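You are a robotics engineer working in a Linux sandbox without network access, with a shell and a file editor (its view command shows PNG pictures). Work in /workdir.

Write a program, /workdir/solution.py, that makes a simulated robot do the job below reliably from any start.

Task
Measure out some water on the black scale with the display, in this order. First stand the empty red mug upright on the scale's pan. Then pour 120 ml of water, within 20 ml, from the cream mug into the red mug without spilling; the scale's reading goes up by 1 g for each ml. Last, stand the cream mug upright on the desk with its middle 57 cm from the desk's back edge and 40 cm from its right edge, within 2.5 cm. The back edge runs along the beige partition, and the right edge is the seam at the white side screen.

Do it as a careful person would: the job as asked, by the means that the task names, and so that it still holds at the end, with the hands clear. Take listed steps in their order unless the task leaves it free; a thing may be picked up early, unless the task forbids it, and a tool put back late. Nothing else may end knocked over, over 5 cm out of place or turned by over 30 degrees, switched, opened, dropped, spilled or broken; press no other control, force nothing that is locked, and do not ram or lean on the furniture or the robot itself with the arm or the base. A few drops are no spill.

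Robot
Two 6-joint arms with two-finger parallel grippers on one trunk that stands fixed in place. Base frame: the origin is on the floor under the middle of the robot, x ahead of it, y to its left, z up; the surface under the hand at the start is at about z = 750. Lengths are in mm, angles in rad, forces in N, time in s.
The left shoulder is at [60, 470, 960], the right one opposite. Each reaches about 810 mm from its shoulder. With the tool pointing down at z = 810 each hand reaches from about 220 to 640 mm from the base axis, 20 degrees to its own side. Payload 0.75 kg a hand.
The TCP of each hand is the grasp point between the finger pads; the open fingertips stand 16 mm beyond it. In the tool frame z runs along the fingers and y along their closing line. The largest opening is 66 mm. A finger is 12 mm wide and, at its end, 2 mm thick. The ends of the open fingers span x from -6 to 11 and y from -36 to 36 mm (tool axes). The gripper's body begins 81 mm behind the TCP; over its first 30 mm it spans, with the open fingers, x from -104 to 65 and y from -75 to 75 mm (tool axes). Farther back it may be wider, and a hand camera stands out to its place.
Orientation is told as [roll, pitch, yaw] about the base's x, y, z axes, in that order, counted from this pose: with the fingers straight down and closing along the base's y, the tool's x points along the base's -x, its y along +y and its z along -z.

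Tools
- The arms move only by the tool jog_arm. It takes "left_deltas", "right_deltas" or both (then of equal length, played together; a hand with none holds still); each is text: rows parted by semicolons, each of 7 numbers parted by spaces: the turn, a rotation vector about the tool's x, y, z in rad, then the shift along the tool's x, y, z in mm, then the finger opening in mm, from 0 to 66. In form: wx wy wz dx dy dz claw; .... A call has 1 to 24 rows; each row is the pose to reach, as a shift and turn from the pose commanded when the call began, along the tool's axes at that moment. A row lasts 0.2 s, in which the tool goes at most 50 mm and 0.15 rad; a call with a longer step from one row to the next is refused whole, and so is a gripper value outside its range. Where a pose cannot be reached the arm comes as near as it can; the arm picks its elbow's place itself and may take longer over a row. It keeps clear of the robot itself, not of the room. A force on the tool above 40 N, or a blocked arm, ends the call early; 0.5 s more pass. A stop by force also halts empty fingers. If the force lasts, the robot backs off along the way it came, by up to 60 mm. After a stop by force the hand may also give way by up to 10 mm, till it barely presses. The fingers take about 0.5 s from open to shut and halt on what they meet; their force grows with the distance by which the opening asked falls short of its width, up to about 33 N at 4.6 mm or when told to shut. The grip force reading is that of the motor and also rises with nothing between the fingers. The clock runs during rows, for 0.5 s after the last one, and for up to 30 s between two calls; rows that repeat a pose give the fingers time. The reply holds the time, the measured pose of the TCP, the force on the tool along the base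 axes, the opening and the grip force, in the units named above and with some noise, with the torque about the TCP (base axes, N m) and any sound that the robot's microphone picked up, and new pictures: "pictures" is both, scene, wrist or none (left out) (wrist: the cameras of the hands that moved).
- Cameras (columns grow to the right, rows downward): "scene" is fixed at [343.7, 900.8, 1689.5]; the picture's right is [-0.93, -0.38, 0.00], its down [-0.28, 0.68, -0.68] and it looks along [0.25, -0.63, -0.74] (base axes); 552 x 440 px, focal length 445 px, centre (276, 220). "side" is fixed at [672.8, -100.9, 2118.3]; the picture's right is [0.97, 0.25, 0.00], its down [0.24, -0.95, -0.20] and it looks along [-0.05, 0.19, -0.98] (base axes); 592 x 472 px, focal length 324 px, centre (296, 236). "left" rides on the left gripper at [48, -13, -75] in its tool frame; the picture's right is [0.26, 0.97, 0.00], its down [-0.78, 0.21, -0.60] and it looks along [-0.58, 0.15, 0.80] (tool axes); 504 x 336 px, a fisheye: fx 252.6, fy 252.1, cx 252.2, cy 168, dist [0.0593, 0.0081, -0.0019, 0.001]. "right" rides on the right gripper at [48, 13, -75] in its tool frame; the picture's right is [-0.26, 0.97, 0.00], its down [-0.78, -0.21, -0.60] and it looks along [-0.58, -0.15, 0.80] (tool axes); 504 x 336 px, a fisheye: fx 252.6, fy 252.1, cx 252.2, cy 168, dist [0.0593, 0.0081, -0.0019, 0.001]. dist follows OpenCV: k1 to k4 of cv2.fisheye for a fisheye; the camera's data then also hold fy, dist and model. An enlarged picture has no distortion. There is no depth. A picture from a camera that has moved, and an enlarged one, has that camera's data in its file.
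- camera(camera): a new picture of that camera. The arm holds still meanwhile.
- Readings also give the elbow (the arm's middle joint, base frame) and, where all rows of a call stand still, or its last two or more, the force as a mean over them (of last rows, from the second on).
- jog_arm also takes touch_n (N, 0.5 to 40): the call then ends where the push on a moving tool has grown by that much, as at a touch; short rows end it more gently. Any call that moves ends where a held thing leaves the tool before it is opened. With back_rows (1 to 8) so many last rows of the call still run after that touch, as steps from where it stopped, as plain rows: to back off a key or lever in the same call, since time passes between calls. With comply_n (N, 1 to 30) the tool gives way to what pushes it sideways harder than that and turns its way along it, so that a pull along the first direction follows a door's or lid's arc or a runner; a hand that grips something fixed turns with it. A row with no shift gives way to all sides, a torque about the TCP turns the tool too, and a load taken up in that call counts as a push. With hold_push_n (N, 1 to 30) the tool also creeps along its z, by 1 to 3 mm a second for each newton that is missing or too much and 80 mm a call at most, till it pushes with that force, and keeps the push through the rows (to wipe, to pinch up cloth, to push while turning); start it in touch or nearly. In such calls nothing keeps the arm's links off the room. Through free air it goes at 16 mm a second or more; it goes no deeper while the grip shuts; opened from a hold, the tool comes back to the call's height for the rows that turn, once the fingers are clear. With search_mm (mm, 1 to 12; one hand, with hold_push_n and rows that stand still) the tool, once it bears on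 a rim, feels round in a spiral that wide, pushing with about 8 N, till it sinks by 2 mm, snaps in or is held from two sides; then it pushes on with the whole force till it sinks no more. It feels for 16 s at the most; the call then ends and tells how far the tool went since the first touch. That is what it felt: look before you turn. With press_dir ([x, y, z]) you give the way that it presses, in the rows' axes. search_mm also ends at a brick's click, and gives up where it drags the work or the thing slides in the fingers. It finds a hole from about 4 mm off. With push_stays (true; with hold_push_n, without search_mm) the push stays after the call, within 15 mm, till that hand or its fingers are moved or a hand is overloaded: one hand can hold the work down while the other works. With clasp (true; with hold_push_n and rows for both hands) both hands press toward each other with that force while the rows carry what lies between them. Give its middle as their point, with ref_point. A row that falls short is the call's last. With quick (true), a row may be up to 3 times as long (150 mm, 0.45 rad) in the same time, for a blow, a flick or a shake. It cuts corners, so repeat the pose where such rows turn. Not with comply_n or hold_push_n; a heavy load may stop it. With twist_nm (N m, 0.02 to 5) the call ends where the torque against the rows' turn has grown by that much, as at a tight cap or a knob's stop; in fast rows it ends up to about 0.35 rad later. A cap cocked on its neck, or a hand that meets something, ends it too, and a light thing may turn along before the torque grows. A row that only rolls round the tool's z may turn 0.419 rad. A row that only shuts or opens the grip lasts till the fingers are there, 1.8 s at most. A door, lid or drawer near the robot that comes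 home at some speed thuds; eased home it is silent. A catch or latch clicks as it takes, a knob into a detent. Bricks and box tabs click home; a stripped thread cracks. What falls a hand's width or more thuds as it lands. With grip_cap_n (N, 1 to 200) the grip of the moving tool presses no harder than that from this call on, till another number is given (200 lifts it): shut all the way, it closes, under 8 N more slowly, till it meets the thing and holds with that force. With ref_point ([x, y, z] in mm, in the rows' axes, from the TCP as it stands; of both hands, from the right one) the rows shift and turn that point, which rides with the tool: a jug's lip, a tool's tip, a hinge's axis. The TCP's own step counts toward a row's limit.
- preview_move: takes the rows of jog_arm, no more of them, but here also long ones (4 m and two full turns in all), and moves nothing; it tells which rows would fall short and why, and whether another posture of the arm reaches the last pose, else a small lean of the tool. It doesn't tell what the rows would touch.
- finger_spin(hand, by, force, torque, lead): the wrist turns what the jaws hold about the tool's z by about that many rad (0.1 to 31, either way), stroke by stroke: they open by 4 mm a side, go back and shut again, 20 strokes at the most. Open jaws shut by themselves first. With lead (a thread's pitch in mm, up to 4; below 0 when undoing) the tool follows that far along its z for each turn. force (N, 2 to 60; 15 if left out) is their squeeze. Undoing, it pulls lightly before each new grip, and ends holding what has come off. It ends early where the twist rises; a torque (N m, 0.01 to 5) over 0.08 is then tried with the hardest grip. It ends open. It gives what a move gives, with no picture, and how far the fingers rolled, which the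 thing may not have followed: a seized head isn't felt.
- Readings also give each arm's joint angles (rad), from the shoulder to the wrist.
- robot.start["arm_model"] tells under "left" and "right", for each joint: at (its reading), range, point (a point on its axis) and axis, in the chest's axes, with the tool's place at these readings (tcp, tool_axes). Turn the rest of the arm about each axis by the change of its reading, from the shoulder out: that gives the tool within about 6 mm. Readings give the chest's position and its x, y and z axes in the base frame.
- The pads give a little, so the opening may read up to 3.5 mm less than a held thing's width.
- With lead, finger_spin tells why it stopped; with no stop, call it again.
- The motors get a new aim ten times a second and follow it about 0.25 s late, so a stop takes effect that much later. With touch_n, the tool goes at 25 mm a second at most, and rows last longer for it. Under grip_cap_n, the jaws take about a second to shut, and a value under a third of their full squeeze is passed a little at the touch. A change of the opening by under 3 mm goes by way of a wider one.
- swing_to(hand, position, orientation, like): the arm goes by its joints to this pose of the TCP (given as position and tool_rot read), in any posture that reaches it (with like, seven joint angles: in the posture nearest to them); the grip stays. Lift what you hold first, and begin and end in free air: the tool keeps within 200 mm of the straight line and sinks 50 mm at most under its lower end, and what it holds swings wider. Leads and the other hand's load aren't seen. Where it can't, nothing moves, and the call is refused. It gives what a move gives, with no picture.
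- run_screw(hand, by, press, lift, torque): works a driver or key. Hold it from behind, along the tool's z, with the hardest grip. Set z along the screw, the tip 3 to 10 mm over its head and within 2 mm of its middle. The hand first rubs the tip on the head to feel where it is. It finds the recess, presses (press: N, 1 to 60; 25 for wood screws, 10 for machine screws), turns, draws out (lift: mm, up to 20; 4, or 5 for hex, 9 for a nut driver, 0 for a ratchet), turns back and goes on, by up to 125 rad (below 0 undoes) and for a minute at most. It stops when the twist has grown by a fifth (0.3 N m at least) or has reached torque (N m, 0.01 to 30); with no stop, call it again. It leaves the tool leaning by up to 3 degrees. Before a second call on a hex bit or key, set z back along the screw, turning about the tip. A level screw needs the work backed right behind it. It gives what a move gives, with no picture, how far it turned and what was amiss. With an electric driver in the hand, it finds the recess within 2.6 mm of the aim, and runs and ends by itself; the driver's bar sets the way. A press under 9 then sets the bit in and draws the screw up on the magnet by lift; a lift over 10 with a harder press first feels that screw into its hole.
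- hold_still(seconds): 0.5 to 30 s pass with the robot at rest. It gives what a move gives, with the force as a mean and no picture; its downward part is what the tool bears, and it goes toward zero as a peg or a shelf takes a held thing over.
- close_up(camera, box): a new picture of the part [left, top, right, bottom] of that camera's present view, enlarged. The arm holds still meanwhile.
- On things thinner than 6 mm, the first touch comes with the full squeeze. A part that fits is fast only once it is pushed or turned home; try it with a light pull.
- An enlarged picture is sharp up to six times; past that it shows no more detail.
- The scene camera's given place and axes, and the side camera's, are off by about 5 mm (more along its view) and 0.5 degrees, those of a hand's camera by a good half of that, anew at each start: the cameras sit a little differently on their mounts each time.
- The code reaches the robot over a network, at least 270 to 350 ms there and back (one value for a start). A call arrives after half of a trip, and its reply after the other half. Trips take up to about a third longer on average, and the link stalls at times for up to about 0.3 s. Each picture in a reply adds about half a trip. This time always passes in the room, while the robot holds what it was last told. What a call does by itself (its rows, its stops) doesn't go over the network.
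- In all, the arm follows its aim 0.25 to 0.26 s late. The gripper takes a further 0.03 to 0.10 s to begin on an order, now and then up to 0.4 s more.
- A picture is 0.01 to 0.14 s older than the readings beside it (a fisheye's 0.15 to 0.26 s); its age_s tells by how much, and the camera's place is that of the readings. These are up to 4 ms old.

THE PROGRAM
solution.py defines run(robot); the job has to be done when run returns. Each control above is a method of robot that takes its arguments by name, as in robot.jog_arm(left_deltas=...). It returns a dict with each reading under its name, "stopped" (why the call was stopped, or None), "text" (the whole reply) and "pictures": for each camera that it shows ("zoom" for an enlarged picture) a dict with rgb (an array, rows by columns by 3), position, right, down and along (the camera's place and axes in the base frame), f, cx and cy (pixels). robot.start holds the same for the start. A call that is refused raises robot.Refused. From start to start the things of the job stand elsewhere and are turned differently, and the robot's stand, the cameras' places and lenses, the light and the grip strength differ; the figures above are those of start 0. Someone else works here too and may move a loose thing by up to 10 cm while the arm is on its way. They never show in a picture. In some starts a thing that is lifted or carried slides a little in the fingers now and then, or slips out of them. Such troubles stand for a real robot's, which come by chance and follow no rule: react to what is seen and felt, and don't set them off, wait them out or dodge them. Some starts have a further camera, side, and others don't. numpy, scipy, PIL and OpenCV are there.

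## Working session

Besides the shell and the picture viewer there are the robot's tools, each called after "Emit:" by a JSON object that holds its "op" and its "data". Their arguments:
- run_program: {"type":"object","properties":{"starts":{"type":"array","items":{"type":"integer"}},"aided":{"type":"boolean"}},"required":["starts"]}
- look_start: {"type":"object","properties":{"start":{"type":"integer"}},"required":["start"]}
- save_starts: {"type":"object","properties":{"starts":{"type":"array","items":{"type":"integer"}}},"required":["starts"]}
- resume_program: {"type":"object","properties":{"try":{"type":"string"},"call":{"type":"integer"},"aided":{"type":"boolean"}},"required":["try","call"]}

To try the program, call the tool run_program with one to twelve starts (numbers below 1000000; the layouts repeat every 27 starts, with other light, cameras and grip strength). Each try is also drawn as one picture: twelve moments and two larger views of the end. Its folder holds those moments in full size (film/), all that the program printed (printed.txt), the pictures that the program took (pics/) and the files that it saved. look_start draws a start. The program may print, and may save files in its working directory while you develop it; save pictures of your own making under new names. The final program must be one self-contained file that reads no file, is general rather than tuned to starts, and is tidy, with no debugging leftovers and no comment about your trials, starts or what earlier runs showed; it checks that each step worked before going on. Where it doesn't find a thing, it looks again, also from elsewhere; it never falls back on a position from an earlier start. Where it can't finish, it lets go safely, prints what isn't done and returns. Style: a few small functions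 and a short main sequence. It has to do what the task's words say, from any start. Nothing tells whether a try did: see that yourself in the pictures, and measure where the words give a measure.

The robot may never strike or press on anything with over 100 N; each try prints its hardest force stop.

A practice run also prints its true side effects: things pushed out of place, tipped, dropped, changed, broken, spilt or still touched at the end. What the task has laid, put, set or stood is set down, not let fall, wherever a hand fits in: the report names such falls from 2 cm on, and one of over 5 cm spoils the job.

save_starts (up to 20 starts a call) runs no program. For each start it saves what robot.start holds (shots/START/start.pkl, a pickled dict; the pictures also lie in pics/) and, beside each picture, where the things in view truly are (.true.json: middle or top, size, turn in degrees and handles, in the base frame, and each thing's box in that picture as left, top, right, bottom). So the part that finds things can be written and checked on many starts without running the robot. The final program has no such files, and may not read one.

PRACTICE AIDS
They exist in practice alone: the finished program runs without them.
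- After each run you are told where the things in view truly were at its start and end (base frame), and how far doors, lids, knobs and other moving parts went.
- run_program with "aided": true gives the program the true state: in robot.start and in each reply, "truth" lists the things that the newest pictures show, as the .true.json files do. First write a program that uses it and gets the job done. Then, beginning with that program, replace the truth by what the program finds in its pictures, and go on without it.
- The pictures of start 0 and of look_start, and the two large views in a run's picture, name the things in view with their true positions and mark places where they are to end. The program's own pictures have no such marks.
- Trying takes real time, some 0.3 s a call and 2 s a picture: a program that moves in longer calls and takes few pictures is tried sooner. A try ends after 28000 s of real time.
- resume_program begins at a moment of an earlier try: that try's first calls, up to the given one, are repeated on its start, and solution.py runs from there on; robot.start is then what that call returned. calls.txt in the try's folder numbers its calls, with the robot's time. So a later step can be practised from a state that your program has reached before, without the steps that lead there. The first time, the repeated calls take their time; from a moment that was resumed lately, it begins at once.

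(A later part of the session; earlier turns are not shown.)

Emit:
{"op": "run_program", "data": {"starts": [78,81,82,83,90,97,93,100,85,87,95,102], "aided": true}}

```text
start 78: the program ran to its end; ended at 276 s after 144 calls; force stops 0; side effects: none; picture: runs/032_start78/film.png
truly, at the start (base frame, mm): mug middle [280.0, 143.0, 797.0], turned -168.0 degrees; post scale pan top [436.0, 320.0, 768.0], turned -90.0 degrees; mug middle [363.0, 9.0, 797.0], turned -90.0 degrees; spare desk top [510.0, 360.0, 750.0], turned -90.0 degrees; front right aerial middle [620.0, -597.0, 820.0], turned to -16.2 degrees (shut 0.0, open -75.0); network plug middle [626.0, -521.0, 779.0], turned -99.0 degrees; router power plug middle [648.0, -427.0, 777.0], turned -99.0 degrees; sticky note middle [690.0, -484.0, 814.0], turned -88.0 degrees; post scale middle [418.0, 320.0, 759.0], turned -90.0 degrees; post scale tare button middle [332.0, 265.0, 769.0], slid to -0.0 (shut 0.0, open 2.0); front left aerial middle [682.0, -346.0, 799.0], turned to 63.7 degrees (shut 0.0, open 75.0); right aerial middle [708.0, -638.0, 824.0], turned to -5.1 degrees (shut 0.0, open -75.0); left aerial middle [753.0, -414.0, 835.0], turned to -11.8 degrees (shut 0.0, open -75.0); wireless router middle [742.0, -514.0, 782.0], turned -99.0 degrees; lid middle [500.0, 760.0, 960.0], turned -90.0 degrees
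truly, at the end (base frame, mm): mug middle [421.0, 327.0, 815.0], turned 161.0 degrees; post scale pan top [436.0, 320.0, 768.0], turned -90.0 degrees; mug middle [338.0, 147.0, 797.0], turned -89.0 degrees; spare desk top [510.0, 360.0, 750.0], turned -90.0 degrees; post scale tare button middle [332.0, 265.0, 769.0], slid to -0.0 (shut 0.0, open 2.0); post scale middle [418.0, 320.0, 759.0], turned -90.0 degrees; microfibre cloth middle [301.0, 679.0, 753.0], its own corners [[123.0, 833.0, 743.0], [148.0, 511.0, 754.0], [470.0, 531.0, 753.0], [444.0, 853.0, 755.0]], 100% lying open; lid middle [500.0, 760.0, 960.0], turned -90.0 degrees
truly, parts that move: front right aerial turns from 0 (shut) to -75 (open) degrees: -16.2 at the start, -16.2 to -16.2 on the way, -16.2 at the end; post scale tare button slides from 0 (shut) to 2 (open) mm: -0 at the start, -0 to -0 on the way, -0 at the end; front left aerial turns from 0 (shut) to 75 (open) degrees: 63.7 at the start, 63.7 to 63.7 on the way, 63.7 at the end; right aerial turns from 0 (shut) to -75 (open) degrees: -5.1 at the start, -5.1 to -5.1 on the way, -5.1 at the end; left aerial turns from 0 (shut) to -75 (open) degrees: -11.8 at the start, -11.8 to -11.8 on the way, -11.8 at the end
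Done: standing the red mug on the scale.
Done: pouring 120 ml (119 ml weighed).
Done: standing the cream mug on its mark.

start 81: the program ran to its end; ended at 1410 s after 618 calls; force stops 0; side effects: none; picture: runs/032_start81/film.png
truly, at the start (base frame, mm): mug middle [470.0, 107.0, 797.0], turned -16.0 degrees; post scale pan top [672.0, 134.0, 768.0], turned -135.0 degrees; mug middle [545.0, -117.0, 797.0], turned -135.0 degrees; spare desk top [827.0, 35.0, 750.0], turned -135.0 degrees; usb stick middle [368.0, -42.0, 754.0], turned -95.0 degrees; post scale tare button middle [559.0, 169.0, 769.0], slid to -0.0 (shut 0.0, open 2.0); eraser middle [426.0, -129.0, 756.0], turned -135.0 degrees
truly, at the end (base frame, mm): mug middle [470.0, 107.0, 797.0], turned -16.0 degrees; post scale pan top [672.0, 134.0, 768.0], turned -135.0 degrees; mug middle [545.0, -117.0, 797.0], turned -135.0 degrees; spare desk top [827.0, 35.0, 750.0], turned -135.0 degrees; front right aerial middle [229.0, -719.0, 820.0], turned to -16.2 degrees (shut 0.0, open -75.0); router power plug middle [368.0, -618.0, 777.0], turned -144.0 degrees; sticky note middle [358.0, -689.0, 814.0], turned -133.0 degrees; network plug middle [286.0, -669.0, 779.0], turned -144.0 degrees; front left aerial middle [450.0, -585.0, 799.0], turned to 63.7 degrees (shut 0.0, open 75.0); pairing button middle [286.0, -742.0, 814.0], slid to -0.0 (shut 0.0, open 2.0); left aerial middle [452.0, -684.0, 835.0], turned to -11.8 degrees (shut 0.0, open -75.0); rear left aerial middle [485.0, -706.0, 824.0], turned to -0.4 degrees (shut 0.0, open 75.0); wireless router middle [374.0, -747.0, 782.0], turned -144.0 degrees; right aerial middle [262.0, -811.0, 824.0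], turned to -5.1 degrees (shut 0.0, open -75.0)
truly, parts that move: post scale tare button slides from 0 (shut) to 2 (open) mm: -0 at the start, -0 to -0 on the way, -0 at the end; front right aerial turns from 0 (shut) to -75 (open) degrees: -16.2 at the start, -16.2 to -16.2 on the way, -16.2 at the end; front left aerial turns from 0 (shut) to 75 (open) degrees: 63.7 at the start, 63.7 to 63.7 on the way, 63.7 at the end; left aerial turns from 0 (shut) to -75 (open) degrees: -11.8 at the start, -11.8 to -11.8 on the way, -11.8 at the end; rear left aerial turns from 0 (shut) to 75 (open) degrees: -0.4 at the start, -0.4 to -0.4 on the way, -0.4 at the end; right aerial turns from 0 (shut) to -75 (open) degrees: -5.1 at the start, -5.1 to -5.1 on the way, -5.1 at the end; pairing button slides from 0 (shut) to 2 (open) mm: -0 at the start, -0 to -0 on the way, -0 at the end
Trying again, since the red mug does not stay where it is seen.
Trying again, since the red mug does not stay where it is seen.
Trying again, since the red mug does not stay where it is seen.
Trying again, since the red mug does not stay where it is seen.
Trying again, since the red mug does not stay where it is seen.
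Trying again, since the red mug does not stay where it is seen.
Trying again, since the red mug does not stay where it is seen.
Giving up, since the red mug does not stay where it is seen.
Not done: standing the red mug on the scale.
Not done: pouring 120 ml (0 ml weighed).
Not done: standing the cream mug on its mark.

start 82: the program ran to its end; ended at 425 s after 216 calls; force stops 0; side effects: none; picture: runs/032_start82/film.png
truly, at the start (base frame, mm): mug middle [425.0, 11.0, 797.0], turned 39.0 degrees; post scale pan top [592.0, 73.0, 768.0], turned -135.0 degrees; mug middle [528.0, -158.0, 797.0], turned -135.0 degrees; spare desk top [757.0, -35.0, 750.0], turned -135.0 degrees; usb stick middle [297.0, -113.0, 754.0], turned -95.0 degrees; eraser middle [346.0, -190.0, 756.0], turned -135.0 degrees; post scale tare button middle [479.0, 108.0, 769.0], slid to -0.0 (shut 0.0, open 2.0); post scale middle [579.0, 86.0, 759.0], turned -135.0 degrees
truly, at the end (base frame, mm): mug middle [582.0, 98.0, 815.0], turned 82.0 degrees; post scale pan top [592.0, 73.0, 768.0], turned -135.0 degrees; mug middle [499.0, -76.0, 797.0], turned -71.0 degrees; spare desk top [757.0, -35.0, 750.0], turned -135.0 degrees; front left aerial middle [379.0, -656.0, 799.0], turned to 63.7 degrees (shut 0.0, open 75.0); router power plug middle [298.0, -689.0, 777.0], turned -144.0 degrees; sticky note middle [287.0, -760.0, 814.0], turned -133.0 degrees; left aerial middle [382.0, -755.0, 835.0], turned to -11.8 degrees (shut 0.0, open -75.0); network plug middle [216.0, -740.0, 779.0], turned -144.0 degrees; wi-fi button middle [238.0, -796.0, 814.0], slid to -0.0 (shut 0.0, open 2.0); front right aerial middle [158.0, -789.0, 820.0],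 turned to -16.2 degrees (shut 0.0, open -75.0); rear left aerial middle [414.0, -777.0, 824.0], turned to -0.4 degrees (shut 0.0, open 75.0); pairing button middle [216.0, -813.0, 814.0], slid to -0.0 (shut 0.0, open 2.0)
truly, parts that move: post scale tare button slides from 0 (shut) to 2 (open) mm: -0 at the start, -0 to -0 on the way, -0 at the end; front left aerial turns from 0 (shut) to 75 (open) degrees: 63.7 at the start, 63.7 to 63.7 on the way, 63.7 at the end; router power button slides from 0 (shut) to 2 (open) mm: -0 at the start, -0 to -0 on the way, -0 at the end; left aerial turns from 0 (shut) to -75 (open) degrees: -11.8 at the start, -11.8 to -11.8 on the way, -11.8 at the end; wi-fi button slides from 0 (shut) to 2 (open) mm: -0 at the start, -0 to -0 on the way, -0 at the end; front right aerial turns from 0 (shut) to -75 (open) degrees: -16.2 at the start, -16.2 to -16.2 on the way, -16.2 at the end; rear left aerial turns from 0 (shut) to 75 (open) degrees: -0.4 at the start, -0.4 to -0.4 on the way, -0.4 at the end; pairing button slides from 0 (shut) to 2 (open) mm: -0 at the start, -0 to -0 on the way, -0 at the end
Trying again, since the left hand cannot set the cream mug down at [501. -71. 750.].
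Done: standing the red mug on the scale.
Done: pouring 120 ml (108 ml weighed).
Done: standing the cream mug on its mark.

start 83: the program ran to its end; ended at 407 s after 207 calls; force stops 0; side effects: none; picture: runs/032_start83/film.png
truly, at the start (base frame, mm): mug middle [382.0, 31.0, 797.0], turned 73.0 degrees; post scale pan top [612.0, 53.0, 768.0], turned -135.0 degrees; mug middle [513.0, -187.0, 797.0], turned -135.0 degrees; spare desk top [757.0, -35.0, 750.0], turned -135.0 degrees; usb stick middle [297.0, -113.0, 754.0], turned -95.0 degrees; eraser middle [366.0, -210.0, 756.0], turned -135.0 degrees; post scale tare button middle [499.0, 88.0, 769.0], slid to -0.0 (shut 0.0, open 2.0); post scale middle [599.0, 66.0, 759.0], turned -135.0 degrees
truly, at the end (base frame, mm): mug middle [615.0, 70.0, 815.0], turned 35.0 degrees; post scale pan top [612.0, 53.0, 768.0], turned -135.0 degrees; mug middle [493.0, -70.0, 797.0], turned -75.0 degrees; spare desk top [757.0, -35.0, 750.0], turned -135.0 degrees; front left aerial middle [379.0, -656.0, 799.0], turned to 63.7 degrees (shut 0.0, open 75.0); router power plug middle [298.0, -689.0, 777.0], turned -144.0 degrees; sticky note middle [287.0, -760.0, 814.0], turned -133.0 degrees; left aerial middle [382.0, -755.0, 835.0], turned to -11.8 degrees (shut 0.0, open -75.0); network plug middle [216.0, -740.0, 779.0], turned -144.0 degrees; eraser middle [366.0, -210.0, 756.0], turned -135.0 degrees; wi-fi button middle [238.0, -796.0, 814.0], slid to -0.0 (shut 0.0, open 2.0); front right aerial middle [158.0, -789.0, 820.0], turned to -16.2 degrees (shut 0.0, open -75.0)
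truly, parts that move: post scale tare button slides from 0 (shut) to 2 (open) mm: -0 at the start, -0 to -0 on the way, -0 at the end; router power button slides from 0 (shut) to 2 (open) mm: -0 at the start, -0 to -0 on the way, -0 at the end; left aerial turns from 0 (shut) to -75 (open) degrees: -11.8 at the start, -11.8 to -11.8 on the way, -11.8 at the end; wi-fi button slides from 0 (shut) to 2 (open) mm: -0 at the start, -0 to -0 on the way, -0 at the end; front right aerial turns from 0 (shut) to -75 (open) degrees: -16.2 at the start, -16.2 to -16.2 on the way, -16.2 at the end; rear left aerial turns from 0 (shut) to 75 (open) degrees: -0.4 at the start, -0.4 to -0.4 on the way, -0.4 at the end; pairing button slides from 0 (shut) to 2 (open) mm: -0 at the start, -0 to -0 on the way, -0 at the end; front left aerial turns from 0 (shut) to 75 (open) degrees: 63.7 at the start, 63.7 to 63.7 on the way, 63.7 at the end
Done: standing the red mug on the scale.
Done: pouring 120 ml (124 ml weighed).
Done: standing the cream mug on its mark.

start 90: the program ran to its end; ended at 875 s after 413 calls; force stops 0; side effects: none; picture: runs/032_start90/film.png
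truly, at the start (base frame, mm): mug middle [377.0, -2.0, 797.0], turned 163.0 degrees; post scale pan top [600.0, 64.0, 768.0], turned -135.0 degrees; mug middle [431.0, -127.0, 797.0], turned -135.0 degrees; spare desk top [757.0, -35.0, 750.0], turned -135.0 degrees; eraser middle [354.0, -199.0, 756.0], turned -135.0 degrees; usb stick middle [297.0, -113.0, 754.0], turned -95.0 degrees; post scale tare button middle [488.0, 99.0, 769.0], slid to -0.0 (shut 0.0, open 2.0); memo sheet middle [594.0, -410.0, 750.0], its own corners [[559.0, -287.0, 750.0], [466.0, -402.0, 750.0], [629.0, -534.0, 751.0], [722.0, -419.0, 751.0]], 100% lying open
truly, at the end (base frame, mm): mug middle [567.0, 80.0, 815.0], turned 172.0 degrees; post scale pan top [600.0, 64.0, 768.0], turned -135.0 degrees; mug middle [482.0, -50.0, 797.0], turned -177.0 degrees; spare desk top [757.0, -35.0, 750.0], turned -135.0 degrees; front left aerial middle [379.0, -656.0, 799.0], turned to 63.7 degrees (shut 0.0, open 75.0); router power plug middle [298.0, -689.0, 777.0], turned -144.0 degrees; sticky note middle [287.0, -760.0, 814.0], turned -133.0 degrees; left aerial middle [382.0, -755.0, 835.0], turned to -11.8 degrees (shut 0.0, open -75.0); network plug middle [216.0, -740.0, 779.0], turned -144.0 degrees; wi-fi button middle [238.0, -796.0, 814.0], slid to -0.0 (shut 0.0, open 2.0); front right aerial middle [158.0, -789.0, 820.0], turned to -16.2 degrees (shut 0.0, open -75.0); rear left aerial middle [414.0, -777.0, 824.0], turned to -0.4 degrees (shut 0.0, open 75.0); pairing button middle [216.0, -813.0, 814.0], slid to -0.0 (shut 0.0, open 2.0); eraser middle [354.0, -199.0, 756.0], turned -135.0 degrees
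truly, parts that move: post scale tare button slides from 0 (shut) to 2 (open) mm: -0 at the start, -0 to -0 on the way, -0 at the end; front left aerial turns from 0 (shut) to 75 (open) degrees: 63.7 at the start, 63.7 to 63.7 on the way, 63.7 at the end; router power button slides from 0 (shut) to 2 (open) mm: -0 at the start, -0 to -0 on the way, -0 at the end; left aerial turns from 0 (shut) to -75 (open) degrees: -11.8 at the start, -11.8 to -11.8 on the way, -11.8 at the end; wi-fi button slides from 0 (shut) to 2 (open) mm: -0 at the start, -0 to -0 on the way, -0 at the end; front right aerial turns from 0 (shut) to -75 (open) degrees: -16.2 at the start, -16.2 to -16.2 on the way, -16.2 at the end; rear left aerial turns from 0 (shut) to 75 (open) degrees: -0.4 at the start, -0.4 to -0.4 on the way, -0.4 at the end; pairing button slides from 0 (shut) to 2 (open) mm: -0 at the start, -0 to -0 on the way, -0 at the end
Trying again, since the red mug does not stay where it is seen.
Trying again, since the cream mug does not stay where it is seen.
Trying again, since the cream mug is sliding out of the fingers.
Trying again, since the left hand cannot set the cream mug down at [498. -59. 750.].
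Trying again, since the cream mug is sliding out of the fingers.
   STOP/SOUND 377 stopped in row 6 (right hand): the held thing left the tool; the commanded pose is now the measured one None
Trying again, since the right arm did not get there (stopped in row 6 (right hand): the held thing left the tool; the commanded pose is now the measured one).
Done: standing the red mug on the scale.
Done: pouring 120 ml (114 ml weighed).
Done: standing the cream mug on its mark.

start 97: the program ran to its end; ended at 1370 s after 612 calls; force stops 0; side effects: none; picture: runs/032_start97/film.png
truly, at the start (base frame, mm): mug middle [401.0, 30.0, 797.0], turned -62.0 degrees; post scale pan top [611.0, 54.0, 768.0], turned -135.0 degrees; mug middle [489.0, -209.0, 797.0], turned -135.0 degrees; spare desk top [757.0, -35.0, 750.0], turned -135.0 degrees; usb stick middle [297.0, -113.0, 754.0], turned -95.0 degrees; eraser middle [365.0, -209.0, 756.0], turned -135.0 degrees; post scale tare button middle [499.0, 88.0, 769.0], slid to -0.0 (shut 0.0, open 2.0)
truly, at the end (base frame, mm): mug middle [395.0, -31.0, 797.0], turned -64.0 degrees; post scale pan top [611.0, 54.0, 768.0], turned -135.0 degrees; mug middle [489.0, -209.0, 797.0], turned -135.0 degrees; spare desk top [757.0, -35.0, 750.0], turned -135.0 degrees; front left aerial middle [379.0, -656.0, 799.0], turned to 63.7 degrees (shut 0.0, open 75.0); router power plug middle [298.0, -689.0, 777.0], turned -144.0 degrees; sticky note middle [287.0, -760.0, 814.0], turned -133.0 degrees; left aerial middle [382.0, -755.0, 835.0], turned to -11.8 degrees (shut 0.0, open -75.0); network plug middle [216.0, -740.0, 779.0], turned -144.0 degrees; front right aerial middle [158.0,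 -789.0, 820.0], turned to -16.2 degrees (shut 0.0, open -75.0); wi-fi button middle [238.0, -796.0, 814.0], slid to -0.0 (shut 0.0, open 2.0); rear left aerial middle [414.0, -777.0, 824.0], turned to -0.4 degrees (shut 0.0, open 75.0); pairing button middle [216.0, -813.0, 814.0], slid to -0.0 (shut 0.0, open 2.0)
truly, parts that move: post scale tare button slides from 0 (shut) to 2 (open) mm: -0 at the start, -0 to -0 on the way, -0 at the end; front left aerial turns from 0 (shut) to 75 (open) degrees: 63.7 at the start, 63.7 to 63.7 on the way, 63.7 at the end; router power button slides from 0 (shut) to 2 (open) mm: -0 at the start, -0 to -0 on the way, -0 at the end; left aerial turns from 0 (shut) to -75 (open) degrees: -11.8 at the start, -11.8 to -11.8 on the way, -11.8 at the end; front right aerial turns from 0 (shut) to -75 (open) degrees: -16.2 at the start, -16.2 to -16.2 on the way, -16.2 at the end; rear left aerial turns from 0 (shut) to 75 (open) degrees: -0.4 at the start, -0.4 to -0.4 on the way, -0.4 at the end; wi-fi button slides from 0 (shut) to 2 (open) mm: -0 at the start, -0 to -0 on the way, -0 at the end; pairing button slides from 0 (shut) to 2 (open) mm: -0 at the start, -0 to -0 on the way, -0 at the end
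Trying again, since the red mug does not stay where it is seen.
Trying again, since the red mug does not stay where it is seen.
Trying again, since the red mug does not stay where it is seen.
Trying again, since the red mug does not stay where it is seen.
Trying again, since the red mug does not stay where it is seen.
Trying again, since the red mug does not stay where it is seen.
Trying again, since the red mug does not stay where it is seen.
Giving up, since the red mug does not stay where it is seen.
Not done: standing the red mug on the scale.
Not done: pouring 120 ml (0 ml weighed).
Not done: standing the cream mug on its mark.

start 93: the program ran to its end; ended at 293 s after 163 calls; force stops 0; side effects: none; picture: runs/032_start93/film.png
truly, at the start (base frame, mm): mug middle [310.0, 188.0, 797.0], turned 78.0 degrees; post scale pan top [547.0, 320.0, 768.0], turned -90.0 degrees; mug middle [484.0, -30.0, 797.0], turned -90.0 degrees; spare desk top [610.0, 360.0, 750.0], turned -90.0 degrees; usb stick middle [340.0, -20.0, 754.0], turned -50.0 degrees; post scale tare button middle [443.0, 265.0, 769.0], slid to -0.0 (shut 0.0, open 2.0); eraser middle [559.0, -40.0, 756.0], turned -90.0 degrees; post scale middle [529.0, 320.0, 759.0], turned -90.0 degrees
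truly, at the end (base frame, mm): mug middle [553.0, 335.0, 815.0], turned 82.0 degrees; post scale pan top [547.0, 320.0, 768.0], turned -90.0 degrees; mug middle [441.0, 143.0, 797.0], turned -34.0 degrees; spare desk top [610.0, 360.0, 750.0], turned -90.0 degrees; microfibre cloth middle [401.0, 679.0, 753.0], its own corners [[224.0, 833.0, 743.0], [248.0, 511.0, 754.0], [570.0, 531.0, 753.0], [544.0, 853.0, 755.0]], 100% lying open; post scale tare button middle [443.0, 265.0, 769.0], slid to -0.0 (shut 0.0, open 2.0)
truly, parts that move: post scale tare button slides from 0 (shut) to 2 (open) mm: -0 at the start, -0 to -0 on the way, -0 at the end
Done: standing the red mug on the scale.
Done: pouring 120 ml (123 ml weighed).
Done: standing the cream mug on its mark.

start 100: the program ran to its end; ended at 273 s after 146 calls; force stops 0; side effects: none; picture: runs/032_start100/film.png
truly, at the start (base frame, mm): mug middle [269.0, 107.0, 797.0], turned -139.0 degrees; post scale pan top [385.0, 320.0, 768.0], turned -90.0 degrees; mug middle [523.0, -13.0, 797.0], turned -90.0 degrees; spare desk top [560.0, 360.0, 750.0], turned -90.0 degrees; usb stick middle [290.0, -20.0, 754.0], turned -50.0 degrees; eraser middle [397.0, -40.0, 756.0], turned -90.0 degrees; post scale middle [367.0, 320.0, 759.0], turned -90.0 degrees; post scale tare button middle [281.0, 265.0, 769.0], slid to -0.0 (shut 0.0, open 2.0)
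truly, at the end (base frame, mm): mug middle [370.0, 321.0, 815.0], turned 169.0 degrees; post scale pan top [385.0, 320.0, 768.0], turned -90.0 degrees; mug middle [387.0, 143.0, 797.0], turned -42.0 degrees; spare desk top [560.0, 360.0, 750.0], turned -90.0 degrees; post scale middle [367.0, 320.0, 759.0], turned -90.0 degrees; post scale tare button middle [281.0, 265.0, 769.0], slid to -0.0 (shut 0.0, open 2.0); microfibre cloth middle [351.0, 679.0, 753.0], its own corners [[174.0, 833.0, 743.0], [198.0, 511.0, 754.0], [520.0, 531.0, 753.0], [494.0, 853.0, 755.0]], 100% lying open; lid middle [550.0, 760.0, 960.0], turned -90.0 degrees
truly, parts that move: post scale tare button slides from 0 (shut) to 2 (open) mm: -0 at the start, -0 to -0 on the way, -0 at the end; front left aerial turns from 0 (shut) to 75 (open) degrees: 63.7 at the start, 63.7 to 63.7 on the way, 63.7 at the end
Done: standing the red mug on the scale.
Done: pouring 120 ml (139 ml weighed).
Done: standing the cream mug on its mark.

start 85: the program ran to its end; ended at 297 s after 156 calls; force stops 0; side effects: none; picture: runs/032_start85/film.png
truly, at the start (base frame, mm): mug middle [327.0, 119.0, 797.0], turned -136.0 degrees; post scale pan top [537.0, 320.0, 768.0], turned -90.0 degrees; mug middle [480.0, 1.0, 797.0], turned -90.0 degrees; spare desk top [610.0, 360.0, 750.0], turned -90.0 degrees; usb stick middle [340.0, -20.0, 754.0], turned -50.0 degrees; post scale tare button middle [433.0, 265.0, 769.0], slid to -0.0 (shut 0.0, open 2.0); post scale middle [519.0, 320.0, 759.0], turned -90.0 degrees; eraser middle [549.0, -40.0, 756.0], turned -90.0 degrees
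truly, at the end (base frame, mm): mug middle [517.0, 316.0, 815.0], turned -178.0 degrees; post scale pan top [537.0, 320.0, 768.0], turned -90.0 degrees; mug middle [434.0, 145.0, 797.0], turned -39.0 degrees; spare desk top [610.0, 360.0, 750.0], turned -90.0 degrees; microfibre cloth middle [401.0, 679.0, 753.0], its own corners [[224.0, 833.0, 743.0], [248.0, 511.0, 754.0], [570.0, 531.0, 753.0], [544.0, 853.0, 755.0]], 100% lying open; post scale tare button middle [433.0, 265.0, 769.0], slid to -0.0 (shut 0.0, open 2.0)
truly, parts that move: post scale tare button slides from 0 (shut) to 2 (open) mm: -0 at the start, -0 to -0 on the way, -0 at the end
Not done: standing the red mug on the scale.
Done: pouring 120 ml (124 ml weighed).
Done: standing the cream mug on its mark.

start 87: the program ran to its end; ended at 269 s after 140 calls; force stops 0; side effects: none; picture: runs/032_start87/film.png
truly, at the start (base frame, mm): mug middle [337.0, 93.0, 797.0], turned 85.0 degrees; post scale pan top [415.0, 320.0, 768.0], turned -90.0 degrees; mug middle [493.0, 11.0, 797.0], turned -90.0 degrees; spare desk top [560.0, 360.0, 750.0], turned -90.0 degrees; usb stick middle [290.0, -20.0, 754.0], turned -50.0 degrees; post scale middle [397.0, 320.0, 759.0], turned -90.0 degrees; post scale tare button middle [311.0, 265.0, 769.0], slid to -0.0 (shut 0.0, open 2.0); eraser middle [427.0, -40.0, 756.0], turned -90.0 degrees
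truly, at the end (base frame, mm): mug middle [413.0, 334.0, 815.0], turned 110.0 degrees; post scale pan top [415.0, 320.0, 768.0], turned -90.0 degrees; mug middle [379.0, 143.0, 797.0], turned -109.0 degrees; spare desk top [560.0, 360.0, 750.0], turned -90.0 degrees; post scale tare button middle [311.0, 265.0, 769.0], slid to -0.0 (shut 0.0, open 2.0); post scale middle [397.0, 320.0, 759.0], turned -90.0 degrees; microfibre cloth middle [351.0, 679.0, 753.0], its own corners [[174.0, 833.0, 743.0], [198.0, 511.0, 754.0], [520.0, 531.0, 753.0], [494.0, 853.0, 755.0]], 100% lying open; lid middle [550.0, 760.0, 960.0], turned -90.0 degrees
truly, parts that move: post scale tare button slides from 0 (shut) to 2 (open) mm: -0 at the start, -0 to -0 on the way, -0 at the end
Done: standing the red mug on the scale.
Done: pouring 120 ml (115 ml weighed).
Done: standing the cream mug on its mark.

start 95: the program ran to its end; ended at 393 s after 198 calls; force stops 0; side effects: none; picture: runs/032_start95/film.png
truly, at the start (base frame, mm): mug middle [250.0, 180.0, 797.0], turned 126.0 degrees; post scale pan top [322.0, 370.0, 768.0], turned -90.0 degrees; mug middle [472.0, 94.0, 797.0], turned -90.0 degrees; spare desk top [510.0, 410.0, 750.0], turned -90.0 degrees; front right aerial middle [620.0, -547.0, 820.0], turned to -16.2 degrees (shut 0.0, open -75.0); post scale middle [304.0, 370.0, 759.0], turned -90.0 degrees; network plug middle [626.0, -471.0, 779.0], turned -99.0 degrees; post scale tare button middle [218.0, 315.0, 769.0], slid to -0.0 (shut 0.0, open 2.0); sticky note middle [690.0, -434.0, 814.0], turned -88.0 degrees; router power plug middle [648.0, -377.0, 777.0], turned -99.0 degrees; right aerial middle [708.0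, -588.0, 824.0], turned to -5.1 degrees (shut 0.0, open -75.0); front left aerial middle [682.0, -296.0, 799.0], turned to 63.7 degrees (shut 0.0, open 75.0); left aerial middle [753.0, -364.0, 835.0], turned to -11.8 degrees (shut 0.0, open -75.0); wireless router middle [742.0, -464.0, 782.0], turned -99.0 degrees; adapter lead plug middle [711.0, -627.0, 763.0], turned -149.0 degrees
truly, at the end (base frame, mm): mug middle [306.0, 374.0, 815.0], turned 170.0 degrees; post scale pan top [322.0, 370.0, 768.0], turned -90.0 degrees; mug middle [337.0, 198.0, 797.0], turned -74.0 degrees; spare desk top [510.0, 410.0, 750.0], turned -90.0 degrees; post scale middle [304.0, 370.0, 759.0], turned -90.0 degrees; post scale tare button middle [218.0, 315.0, 769.0], slid to -0.0 (shut 0.0, open 2.0); microfibre cloth middle [301.0, 729.0, 753.0], its own corners [[123.0, 883.0, 743.0], [148.0, 561.0, 754.0], [470.0, 581.0, 753.0], [444.0, 903.0, 755.0]], 100% lying open; lid middle [500.0, 810.0, 960.0], turned -90.0 degrees
truly, parts that move: front right aerial turns from 0 (shut) to -75 (open) degrees: -16.2 at the start, -16.2 to -16.2 on the way, -16.2 at the end; post scale tare button slides from 0 (shut) to 2 (open) mm: -0 at the start, -0 to -0 on the way, -0 at the end; right aerial turns from 0 (shut) to -75 (open) degrees: -5.1 at the start, -5.1 to -5.1 on the way, -5.1 at the end; front left aerial turns from 0 (shut) to 75 (open) degrees: 63.7 at the start, 63.7 to 63.7 on the way, 63.7 at the end; left aerial turns from 0 (shut) to -75 (open) degrees: -11.8 at the start, -11.8 to -11.8 on the way, -11.8 at the end
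Trying again, since the cream mug is sliding out of the fingers.
Trying again, since the cream mug is sliding out of the fingers.
   STOP/SOUND 104 stopped in row 6 (left hand): the held thing left the tool; the commanded pose is now the measured one None
Trying again, since the left arm did not get there (stopped in row 6 (left hand): the held thing left the tool; the commanded pose is now the measured one).
Done: standing the red mug on the scale.
Done: pouring 120 ml (124 ml weighed).
Done: standing the cream mug on its mark.

start 102: the program ran to its end; ended at 283 s after 159 calls; force stops 0; side effects: scale was pushed out of place; picture: runs/032_start102/film.png
truly, at the start (base frame, mm): mug middle [297.0, 143.0, 797.0], turned 115.0 degrees; post scale pan top [389.0, 320.0, 768.0], turned -90.0 degrees; mug middle [503.0, 4.0, 797.0], turned -90.0 degrees; spare desk top [560.0, 360.0, 750.0], turned -90.0 degrees; usb stick middle [290.0, -20.0, 754.0], turned -50.0 degrees; eraser middle [401.0, -40.0, 756.0], turned -90.0 degrees; post scale tare button middle [285.0, 265.0, 769.0], slid to -0.0 (shut 0.0, open 2.0); post scale middle [371.0, 320.0, 759.0], turned -90.0 degrees
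truly, at the end (base frame, mm): mug middle [379.0, 382.0, 815.0], turned 155.0 degrees; post scale pan top [392.0, 377.0, 768.0], turned -79.0 degrees; mug middle [388.0, 142.0, 797.0], turned -51.0 degrees; spare desk top [560.0, 360.0, 750.0], turned -90.0 degrees; post scale tare button middle [301.0, 302.0, 769.0], slid to -0.0 (shut 0.0, open 2.0); post scale middle [375.0, 373.0, 759.0], turned -79.0 degrees; microfibre cloth middle [351.0, 679.0, 753.0], its own corners [[174.0, 833.0, 743.0], [198.0, 511.0, 754.0], [520.0, 531.0, 753.0], [494.0, 853.0, 755.0]], 100% lying open; lid middle [550.0, 760.0, 960.0], turned -90.0 degrees
truly, parts that move: post scale tare button slides from 0 (shut) to 2 (open) mm: -0 at the start, -0 to -0 on the way, -0 at the end; front left aerial turns from 0 (shut) to 75 (open) degrees: 63.7 at the start, 63.7 to 63.7 on the way, 63.7 at the end
Done: standing the red mug on the scale.
Done: pouring 120 ml (133 ml weighed).
Done: standing the cream mug on its mark.
```

```bash
cd /workdir/dev; python sum.py 032 | cut -c1-330; cd ..; echo; sed -n '1,24p' runs/032_start81/trace.txt | cut -c1-200; echo; sed -n '10,22p' runs/032_start97/trace.txt | cut -c1-200
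```

```text
032_start78 seam6.6 Rl0 Cl15 300 B67.0/65.7 404 B68.4/67.4 419 t=  275] goal [8. 6.] (bbox 9, axis 18)
032_start81 seam6.6 [106 !!! Mishap the red mug does not stay where it is seen [179 !!! Mishap the red mug does not stay where it is seen [252 !!! Mishap the red mug does not stay where it is seen [325 !!! Mishap the red mug does not stay where it is seen [398 !!! Mishap the red mug does not stay where it is seen [471 !!! Mishap
032_start82 seam4.9 Rl38 Cr30 Cl38 300 B67.0/66.9 408 [175 !!! Mishap the left hand cannot set the cream mug down at [501. -71. 750.] Cr30 t=  424] goal [ 15. -11.] (bbox 27, axis 12)
032_start83 seam4.8 Rl45 Cr15 Cl45 300 B67.0/64.8 392 B69.6/69.4 424 t=  406] goal [ 9. -5.] (bbox 18, axis 8)
032_start85 seam7.9 Rl15 Cl38 300 B67.0/66.0 405 B68.6/69.0 424 t=  297] goal [-3.  1.] (bbox 6, axis 13)
032_start87 seam19.1 Rl0 Cl30 300 B67.0/66.8 415 t=  268] goal [2. 2.] (bbox 7, axis 12)
032_start90 seam4.3 [100 !!! Mishap the red mug does not stay where it is seen Rl45 Cr15 [221 !!! Mishap the cream mug does not stay where it is seen Cl45 [235 !!! Mishap the cream mug is sliding out of the fingers Cl45 300 B67.0/66.0 405 B68.6/64.8 414 [322 !!! Mishap the left hand cannot set the cream mug down at [498. -59. 75
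032_start93 seam7.1 Rl0 Cl38 300 B67.0/66.6 406 B69.0/69.6 423 t=  292] goal [ 3. -2.] (bbox 13, axis 6)
032_start95 seam9.2 Rl0 Cl15 [ 79 !!! Mishap the cream mug is sliding out of the fingers Cl15 [101 !!! Mishap the cream mug is sliding out of the fingers [105 !!! Mishap the left arm did not get there (stopped in row 6 (left hand): the held thing le Cl0 300 B67.0/66.2 406 B68.7/68.5 424 t=  392] goal [4. 7.] (bbox 7, axis 16)
032_start97 seam3.2 [100 !!! Mishap the red mug does not stay where it is seen [173 !!! Mishap the red mug does not stay where it is seen [246 !!! Mishap the red mug does not stay where it is seen [319 !!! Mishap the red mug does not stay where it is seen [392 !!! Mishap the red mug does not stay where it is seen [465 !!! Mishap
032_start100 seam8.6 Rl0 Cl45 300 B67.0/70.1 407 B72.3/72.9 439 t=  272] goal [-0. -1.] (bbox 10, axis 9)
032_start102 seam11.4 Rl0 Cl38 300 B67.0/68.1 404 B70.8/70.5 433 t=  282] goal [ 2. -1.] (bbox 11, axis 8)

[  5 t=   11] look sc | scale sc [4 2 0]| red mug sc [ 4 -3  1] h6| cream mug sc [ 3 -5  1] h0
[  9 t=   19] look sc le | scale lesc [5 5 0]| red mug lesc [5 0 1] h1| cream mug lesc [5 0 1] h0 | play l [ 0. -0. -0. -0.  0. -0.]
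[ 13 t=   28] look sc le | scale lesc [10  5  0]| red mug le [9 1 1] h1| cream mug lesc [9 2 1] h-5 | play l [-0.  -0.  -0.  -0.  -0.2  0. ]
[ 17 t=   34] look sc le | scale sc [10  5  0]| red mug sc [9 2 1] h1| cream mug lesc [8 2 1] h-5 | play l [ 0.   0.   0.   0.   0.1 -0. ]
[ 17 t=   34] find_back 45.4 [975.1 410.6 749.9]
[ 17 t=   34] find_screen 2.2 [580.8  27.2 749.9]
[ 22 t=   47] look sc ri | scale risc [8 5 0]| red mug scri [8 1 1] h1| cream mug risc [6 1 1] h-5 | play r [-0.   0.   0.   0.1 -0.  -0. ]
[ 26 t=   56] look sc ri | scale risc [8 6 0]| red mug risc [8 3 1] h1| cream mug risc [7 1 1] h0 | play r [-0.  -0.  -0.  -0.  -0.   0.2]
[ 31 t=   64] look sc ri | scale sc [8 6 0]| red mug sc [8 4 1] h1| cream mug risc [5 4 1] h-5 | play r [-0. -0. -0.  0. -0.  0.]
[ 31 t=   64] find_back 64.1 [970.1 415.4 749.8]
[ 31 t=   64] find_screen 2.7 [573.7  19.8 749.8]
[ 31 t=   64] find_seam 6.6 [570.2  16.3 749.8]
[ 34 t=   72] look sc | scale sc [7 5 0]| red mug sc [6 3 1] h1| cream mug sc [4 2 1] h-5
[ 40 t=   86] look sc le | scale sc [7 5 0]| red mug  [6 3 1] h1| cream mug sc [3 3 1] h-5 | play l [0. 0. 0. 0. 0. 0.]
[ 45 t=   96] look sc le | scale lesc [7 5 0]| red mug lesc [6 3 1] h1| cream mug lesc [4 3 1] h-5 | play l [ 0.  -0.   0.  -0.2  0.  -0.2]
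[ 52 t=  113] look sc le | scale sc [7 5 0]| red mug  [6 3 1] h1| cream mug sc [3 2 1] h-5 | play l [0. 0. 0. 0. 0. 0.]
[ 57 t=  124] look sc le | scale lesc [7 5 0]| red mug lesc [6 3 1] h1| cream mug lesc [4 3 1] h-5 | play l [ 0.   0.   0.  -0.3  0.  -0.1]
[ 64 t=  141] look sc le | scale sc [7 5 0]| red mug  [6 3 1] h1| cream mug sc [3 3 1] h-5 | play l [0. 0. 0. 0. 0. 0.]
[ 69 t=  152] look sc le | scale lesc [7 5 0]| red mug lesc [6 3 1] h1| cream mug lesc [4 3 1] h-5 | play l [ 0.   0.   0.  -0.2  0.  -0.1]
[ 76 t=  169] look sc le | scale sc [7 5 0]| red mug  [6 3 1] h1| cream mug sc [3 3 1] h-5 | play l [0. 0. 0. 0. 0. 0.]
[ 81 t=  180] look sc le | scale lesc [7 5 0]| red mug lesc [6 3 1] h1| cream mug lesc [3 3 1] h-5 | play l [ 0.   0.   0.  -0.2  0.  -0.1]
[ 88 t=  196] look sc le | scale sc [7 5 0]| red mug  [6 3 1] h1| cream mug sc [3 2 1] h-5 | play l [0. 0. 0. 0. 0. 0.]
[ 93 t=  207] look sc le | scale scle [7 5 0]| red mug lesc [6 3 1] h1| cream mug lesc [4 3 1] h-5 | play l [ 0.   0.   0.  -0.2  0.  -0.1]
[100 t=  224] look sc le | scale sc [7 5 0]| red mug  [6 3 1] h1| cream mug sc [3 3 1] h-5 | play l [0. 0. 0. 0. 0. 0.]

[ 32 t=   68] find_back 60.9 [900.1 336.2 749.8]
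[ 32 t=   68] find_screen 1.2 [506.  -40.3 749.8]
[ 32 t=   68] find_seam 3.2 [492.2 -53.4 749.8]
[ 35 t=   78] look sc | scale sc [5 2 0]| red mug sc [5 1 1] h2| cream mug sc [ 3 -1  1] h-0
[ 40 t=   90] look sc le | scale lesc [5 2 0]| red mug le [5 4 0] h4| cream mug scle [ 3 -1  1] h-0 | play l [ 0.  -0.  -0.   0.1  0.  -0. ]
[ 46 t=  101] look sc le | scale sc [5 2 0]| red mug  [5 4 0] h4| cream mug lesc [3 0 1] h-0 | play l [ 0.  -0.  -0.   0.1  0.   0. ]
[ 51 t=  111] look sc le | scale lesc [5 2 0]| red mug lesc [4 0 0] h-1| cream mug lesc [2 1 1] h-5 | play l [ 0.   0.   0.  -0.2  0.  -0.1]
[ 58 t=  128] look sc le | scale sc [5 2 0]| red mug  [4 0 0] h-1| cream mug lesc [2 1 1] h-5 | play l [ 0.  -0.  -0.   0.1  0.1  0. ]
[ 63 t=  138] look sc le | scale lesc [5 2 0]| red mug lesc [4 0 0] h-1| cream mug lesc [2 1 1] h-5 | play l [-0.   0.   0.  -0.2 -0.  -0.1]
[ 70 t=  155] look sc le | scale sc [5 2 0]| red mug  [4 0 0] h-1| cream mug lesc [2 1 1] h-5 | play l [ 0.  -0.  -0.   0.1  0.1  0. ]
[ 75 t=  165] look sc le | scale lesc [5 2 0]| red mug lesc [4 0 1] h-1| cream mug lesc [2 1 1] h-5 | play l [-0.   0.   0.  -0.2  0.  -0.1]
[ 82 t=  182] look sc le | scale sc [5 2 0]| red mug  [4 0 1] h-1| cream mug lesc [2 1 1] h-5 | play l [ 0.  -0.  -0.   0.1  0.1  0. ]
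[ 87 t=  192] look sc le | scale lesc [5 2 0]| red mug lesc [4 0 1] h-1| cream mug lesc [2 1 1] h-5 | play l [ 0.  -0.  -0.  -0.2 -0.  -0.1]
```

```bash
cd /workdir; grep -v "display\|find_" runs/032_start102/trace.txt | cut -c1-230
```

```text
[  5 t=   11] look sc | scale sc [-3  1  0]| red mug sc [-5  2  0] h-0| cream mug sc [-2  1  1] h-0
[  9 t=   18] look sc le | scale lesc [3 4 0]| red mug lesc [3 4 1] h0| cream mug lesc [3 3 1] h-0 | play l [ 0.   0.   0.  -0.  -0.1  0. ]
[ 14 t=   28] look sc le | scale sc [8 4 0]| red mug scle [6 4 1] h-0| cream mug scle [7 3 0] h-0 | play l [-0.  -0.1 -0.1  0.1 -0.1 -0.1]
[ 19 t=   37] look sc le | scale sc [9 4 0]| red mug sc [7 5 1] h-0| cream mug sc [9 3 0] h-0 | play l [0. 0. 0. 0. 0. 0.]
[ 24 t=   50] look sc ri | scale risc [6 1 0]| red mug risc [3 2 1] h-0| cream mug risc [ 6 -1  0] h-0 | play r [ 0.   0.  -0.  -0.1 -0.  -0. ]
[ 28 t=   58] look sc ri | scale risc [ 4 -1  0]| red mug risc [2 1 1] h-0| cream mug risc [ 3 -2  1] h-5 | play r [-0.   0.  -0.  -0.2 -0.1  0.1]
[ 33 t=   64] look sc ri | scale sc [ 6 -1  0]| red mug risc [4 1 1] h-0| cream mug sc [ 6 -1  1] h-0 | play r [-0.  -0.   0.  -0.3  0.   0. ]
[ 35 t=   70] look sc | scale sc [ 6 -1  0]| red mug sc [4 1 1] h-0| cream mug sc [ 5 -1  1] h-0
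[ 40 t=   82] look sc le | scale sc [ 6 -1  0]| red mug lesc [3 1 1] h0| cream mug lesc [ 5 -1  1] h-0 | play l [-0.   0.  -0.   0.4  0.   0. ]
[ 40 t=   82] TAKE red left [280.2 102.5 823. ] lean 0 facing -55 grip-handle 106
[ 41 t=   84] settle left [280.2 102.5 865. ] [-1.5  0.6  0.1] [ 0.2 -0.1  0.2] elbow 1.72 M 0.75
[ 44 t=   91] lifted [ 0.7 -0.9 37.4] M 0.88
[ 47 t=   93] look sc le | scale sc [ 6 -1  0]| red mug scle [4 1 0] h0 tilt 0.2/1 hold r32 bite24 lean-0 roll-0 gap 4.8 raw 22| cream mug sc [ 5 -1  1] h-0 | play l [-0.   0.2 -0.   0.3 -0.2 -0.1]
[ 47 t=   93] route [[305, 123, 787], [395, 319, 787], [395, 319, 787]]
[ 52 t=  102] look sc le | scale sc [ 5 -1  0]| red mug scle [1 4 0] h-2 tilt 18.6/23 hold r32 bite-3 lean-17 roll2 gap 5.1 raw -3| cream mug sc [ 5 -1  1] h-0 | play l [ 0.1 -0.   0.   0.9  0.1 -0.1]
[ 52 t=  102] route [[423, 306, 787], [397, 376, 787], [397, 376, 787]]
[ 57 t=  110] look sc le | scale sc [6 0 0]| red mug scle [2 5 0] h-4 tilt 4.7/7 hold r32 bite2 lean-20 roll-4 gap 5.1 raw -2| cream mug sc [ 5 -1  1] h-0 | play l [-0.   0.5  0.4 -0.6  0.1  0.1]
[ 57 t=  110] SET red mug [397.7 377.  768. ] handle 150
[ 59 t=  115] settle left [394.5 345.6 872.7] [-0.5 -0.5 -1.3] [ 0.   0.2 -0.1] elbow 1.72 M 0.82
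[ 67 t=  127] look sc le | scale lesc [6 0 0]| red mug scle [3 0 1] h0| cream mug sc [ 5 -1  1] h-0 | play l [-0.  -0.   0.  -0.1  0.2  0. ]
[ 68 t=  127] look sc | scale sc [6 0 0]| red mug sc [2 2 1] h0| cream mug sc [ 5 -1  1] h-0
[ 74 t=  141] look sc le | scale sc [6 0 0]| red mug sc [2 3 1] h0| cream mug lesc [5 0 1] h0 | play l [ 0.   0.1 -0.   0.2 -0.1  0. ]
[ 74 t=  141] TAKE cream left [475.9   2.  823.2] lean 38 facing -70 grip-handle -57
[ 75 t=  144] settle left [475.9   2.  865.2] [-1.7  1.2 -2.1] [0.2 0.  0.2] elbow 1.32 M 0.98
[ 79 t=  153] lifted [-14.5  16.8  33.9] M 1.26
[ 82 t=  154] look sc le | scale sc [6 0 0]| red mug sc [2 3 1] h0| cream mug scle [ 6 -1 -2] h8 tilt 13.0/13 hold r32 bite15 lean25 roll2 gap 6.3 raw 14 | play l [-0.   0.3 -0.1  0.6  0.1  0.2]
[ 82 t=  154] route [[492, 16, 787], [416, 274, 787], [416, 274, 787]]
[ 89 t=  169] look sc le ri | scale  [6 0 0]| red mug risc [2 0 1] h10| cream mug scle [8 2 1] h8 tilt 4.0/5 hold r33 bite14 lean21 roll2 gap 5.7 raw 14 | play l [-0.1 -0.1  0.   0.5  0.4  0.1] | play r [ 0.  -0.  -0.   0.2 -0.1 -
[ 96 t=  180] WEIGH 300
[ 97 t=  184] settle left [402.5 309.8 962.9] [-1.  -1.1 -0.3] [ 0.5 -0.2 -0.8] elbow 2.33 M 0.62
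[102 t=  188] look sc le ri | scale risc [6 0 0]| red mug scri [2 0 1] h10| cream mug scleri [6 1 0] h8 tilt 32.1/33 hold r32 bite14 lean20 roll2 gap 5.7 raw 11 | play l [ 0.   0.1  0.3 -0.8  0.4  0. ] | play r [ 0.  -0.  -0.  -0.
[103 t=  191] settle left [403.3 310.  962.6] [ 0.  -0.4 -1.1] [ 0.1  0.3 -0.3] elbow 2.31 M 0.63
[108 t=  194] look sc le ri | scale risc [6 0 0]| red mug scri [2 0 1] h10| cream mug scleri [7 1 1] h8 tilt 33.7/35 hold r32 bite15 lean19 roll2 gap 5.7 raw 12 | play l [ 0.   0.1  0.2 -0.7  0.4 -0. ] | play r [ 0.  -0.  -0.  -0.
[108 t=  194] BURST 48.0 67.0
[114 t=  204] look sc le ri | scale risc [6 0 0]| red mug lerisc [2 1 1] h5| cream mug scleri [7 3 0] h9 tilt 46.9/47 hold r33 bite14 lean18 roll2 gap 5.7 raw 11 | play l [ 0.1  0.2  0.1 -1.5  0.2  0. ] | play r [-0.   0.  -0.  -0
[114 t=  204] reached 68.1
[120 t=  212] WEIGH 404
[122 t=  217] settle left [402.  318.1 955.9] [ 0.1  0.3 -0.9] [ 0.2 -0.1 -0.1] elbow 2.4 M 0.58
[127 t=  220] look sc le ri | scale risc [6 0 0]| red mug lerisc [2 1 1] h5| cream mug scleri [7 2 0] h9 tilt 46.8/48 hold r33 bite14 lean20 roll2 gap 5.7 raw 11 | play l [ 0.   0.2  0.2 -1.1  0.3 -0.1] | play r [-0.  -0.  -0.  -0
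[127 t=  220] BURST 68.1 70.8
[133 t=  230] look sc le ri | scale risc [6 0 0]| red mug scri [2 1 1] h5| cream mug scleri [7 1 1] h10 tilt 51.1/52 hold r32 bite14 lean20 roll3 gap 5.7 raw 12 | play l [ 0.1  0.2  0.4 -0.3  0.3  0.2] | play r [ 0.  -0.  -0.  -0.
[133 t=  230] reached 70.5
[139 t=  238] WEIGH 433
[142 t=  251] route [[416, 273, 787], [381, 158, 787], [381, 158, 787]]
[147 t=  258] look sc le | scale sc [6 0 0]| red mug sc [2 1 1] h5| cream mug scle [ 7  2 -1] h11 tilt 1.8/3 hold r33 bite14 lean19 roll2 gap 5.7 raw 12 | play l [-0.1  0.2  0.   0.7  0.3 -0. ]
[147 t=  258] SET cream mug [380.9 157.7 750. ] handle -40
[148 t=  262] settle left [374.5 125.1 842.5] [-0.3  0.9 -1.8] [-0.   0.1  0.4] elbow 1.84 M 0.94
[156 t=  274] look sc le | scale sc [6 0 0]| red mug sc [2 3 1] h0| cream mug lesc [6 0 0] h1 | play l [-0.   0.1  0.1  0.2  0.1  0. ]
[159 t=  282] look sc | scale sc [6 0 0]| red mug sc [2 3 1] h0| cream mug sc [6 1 0] h1
[159 t=  282] END poured 133 mark [388.2 151.6 750. ]
```

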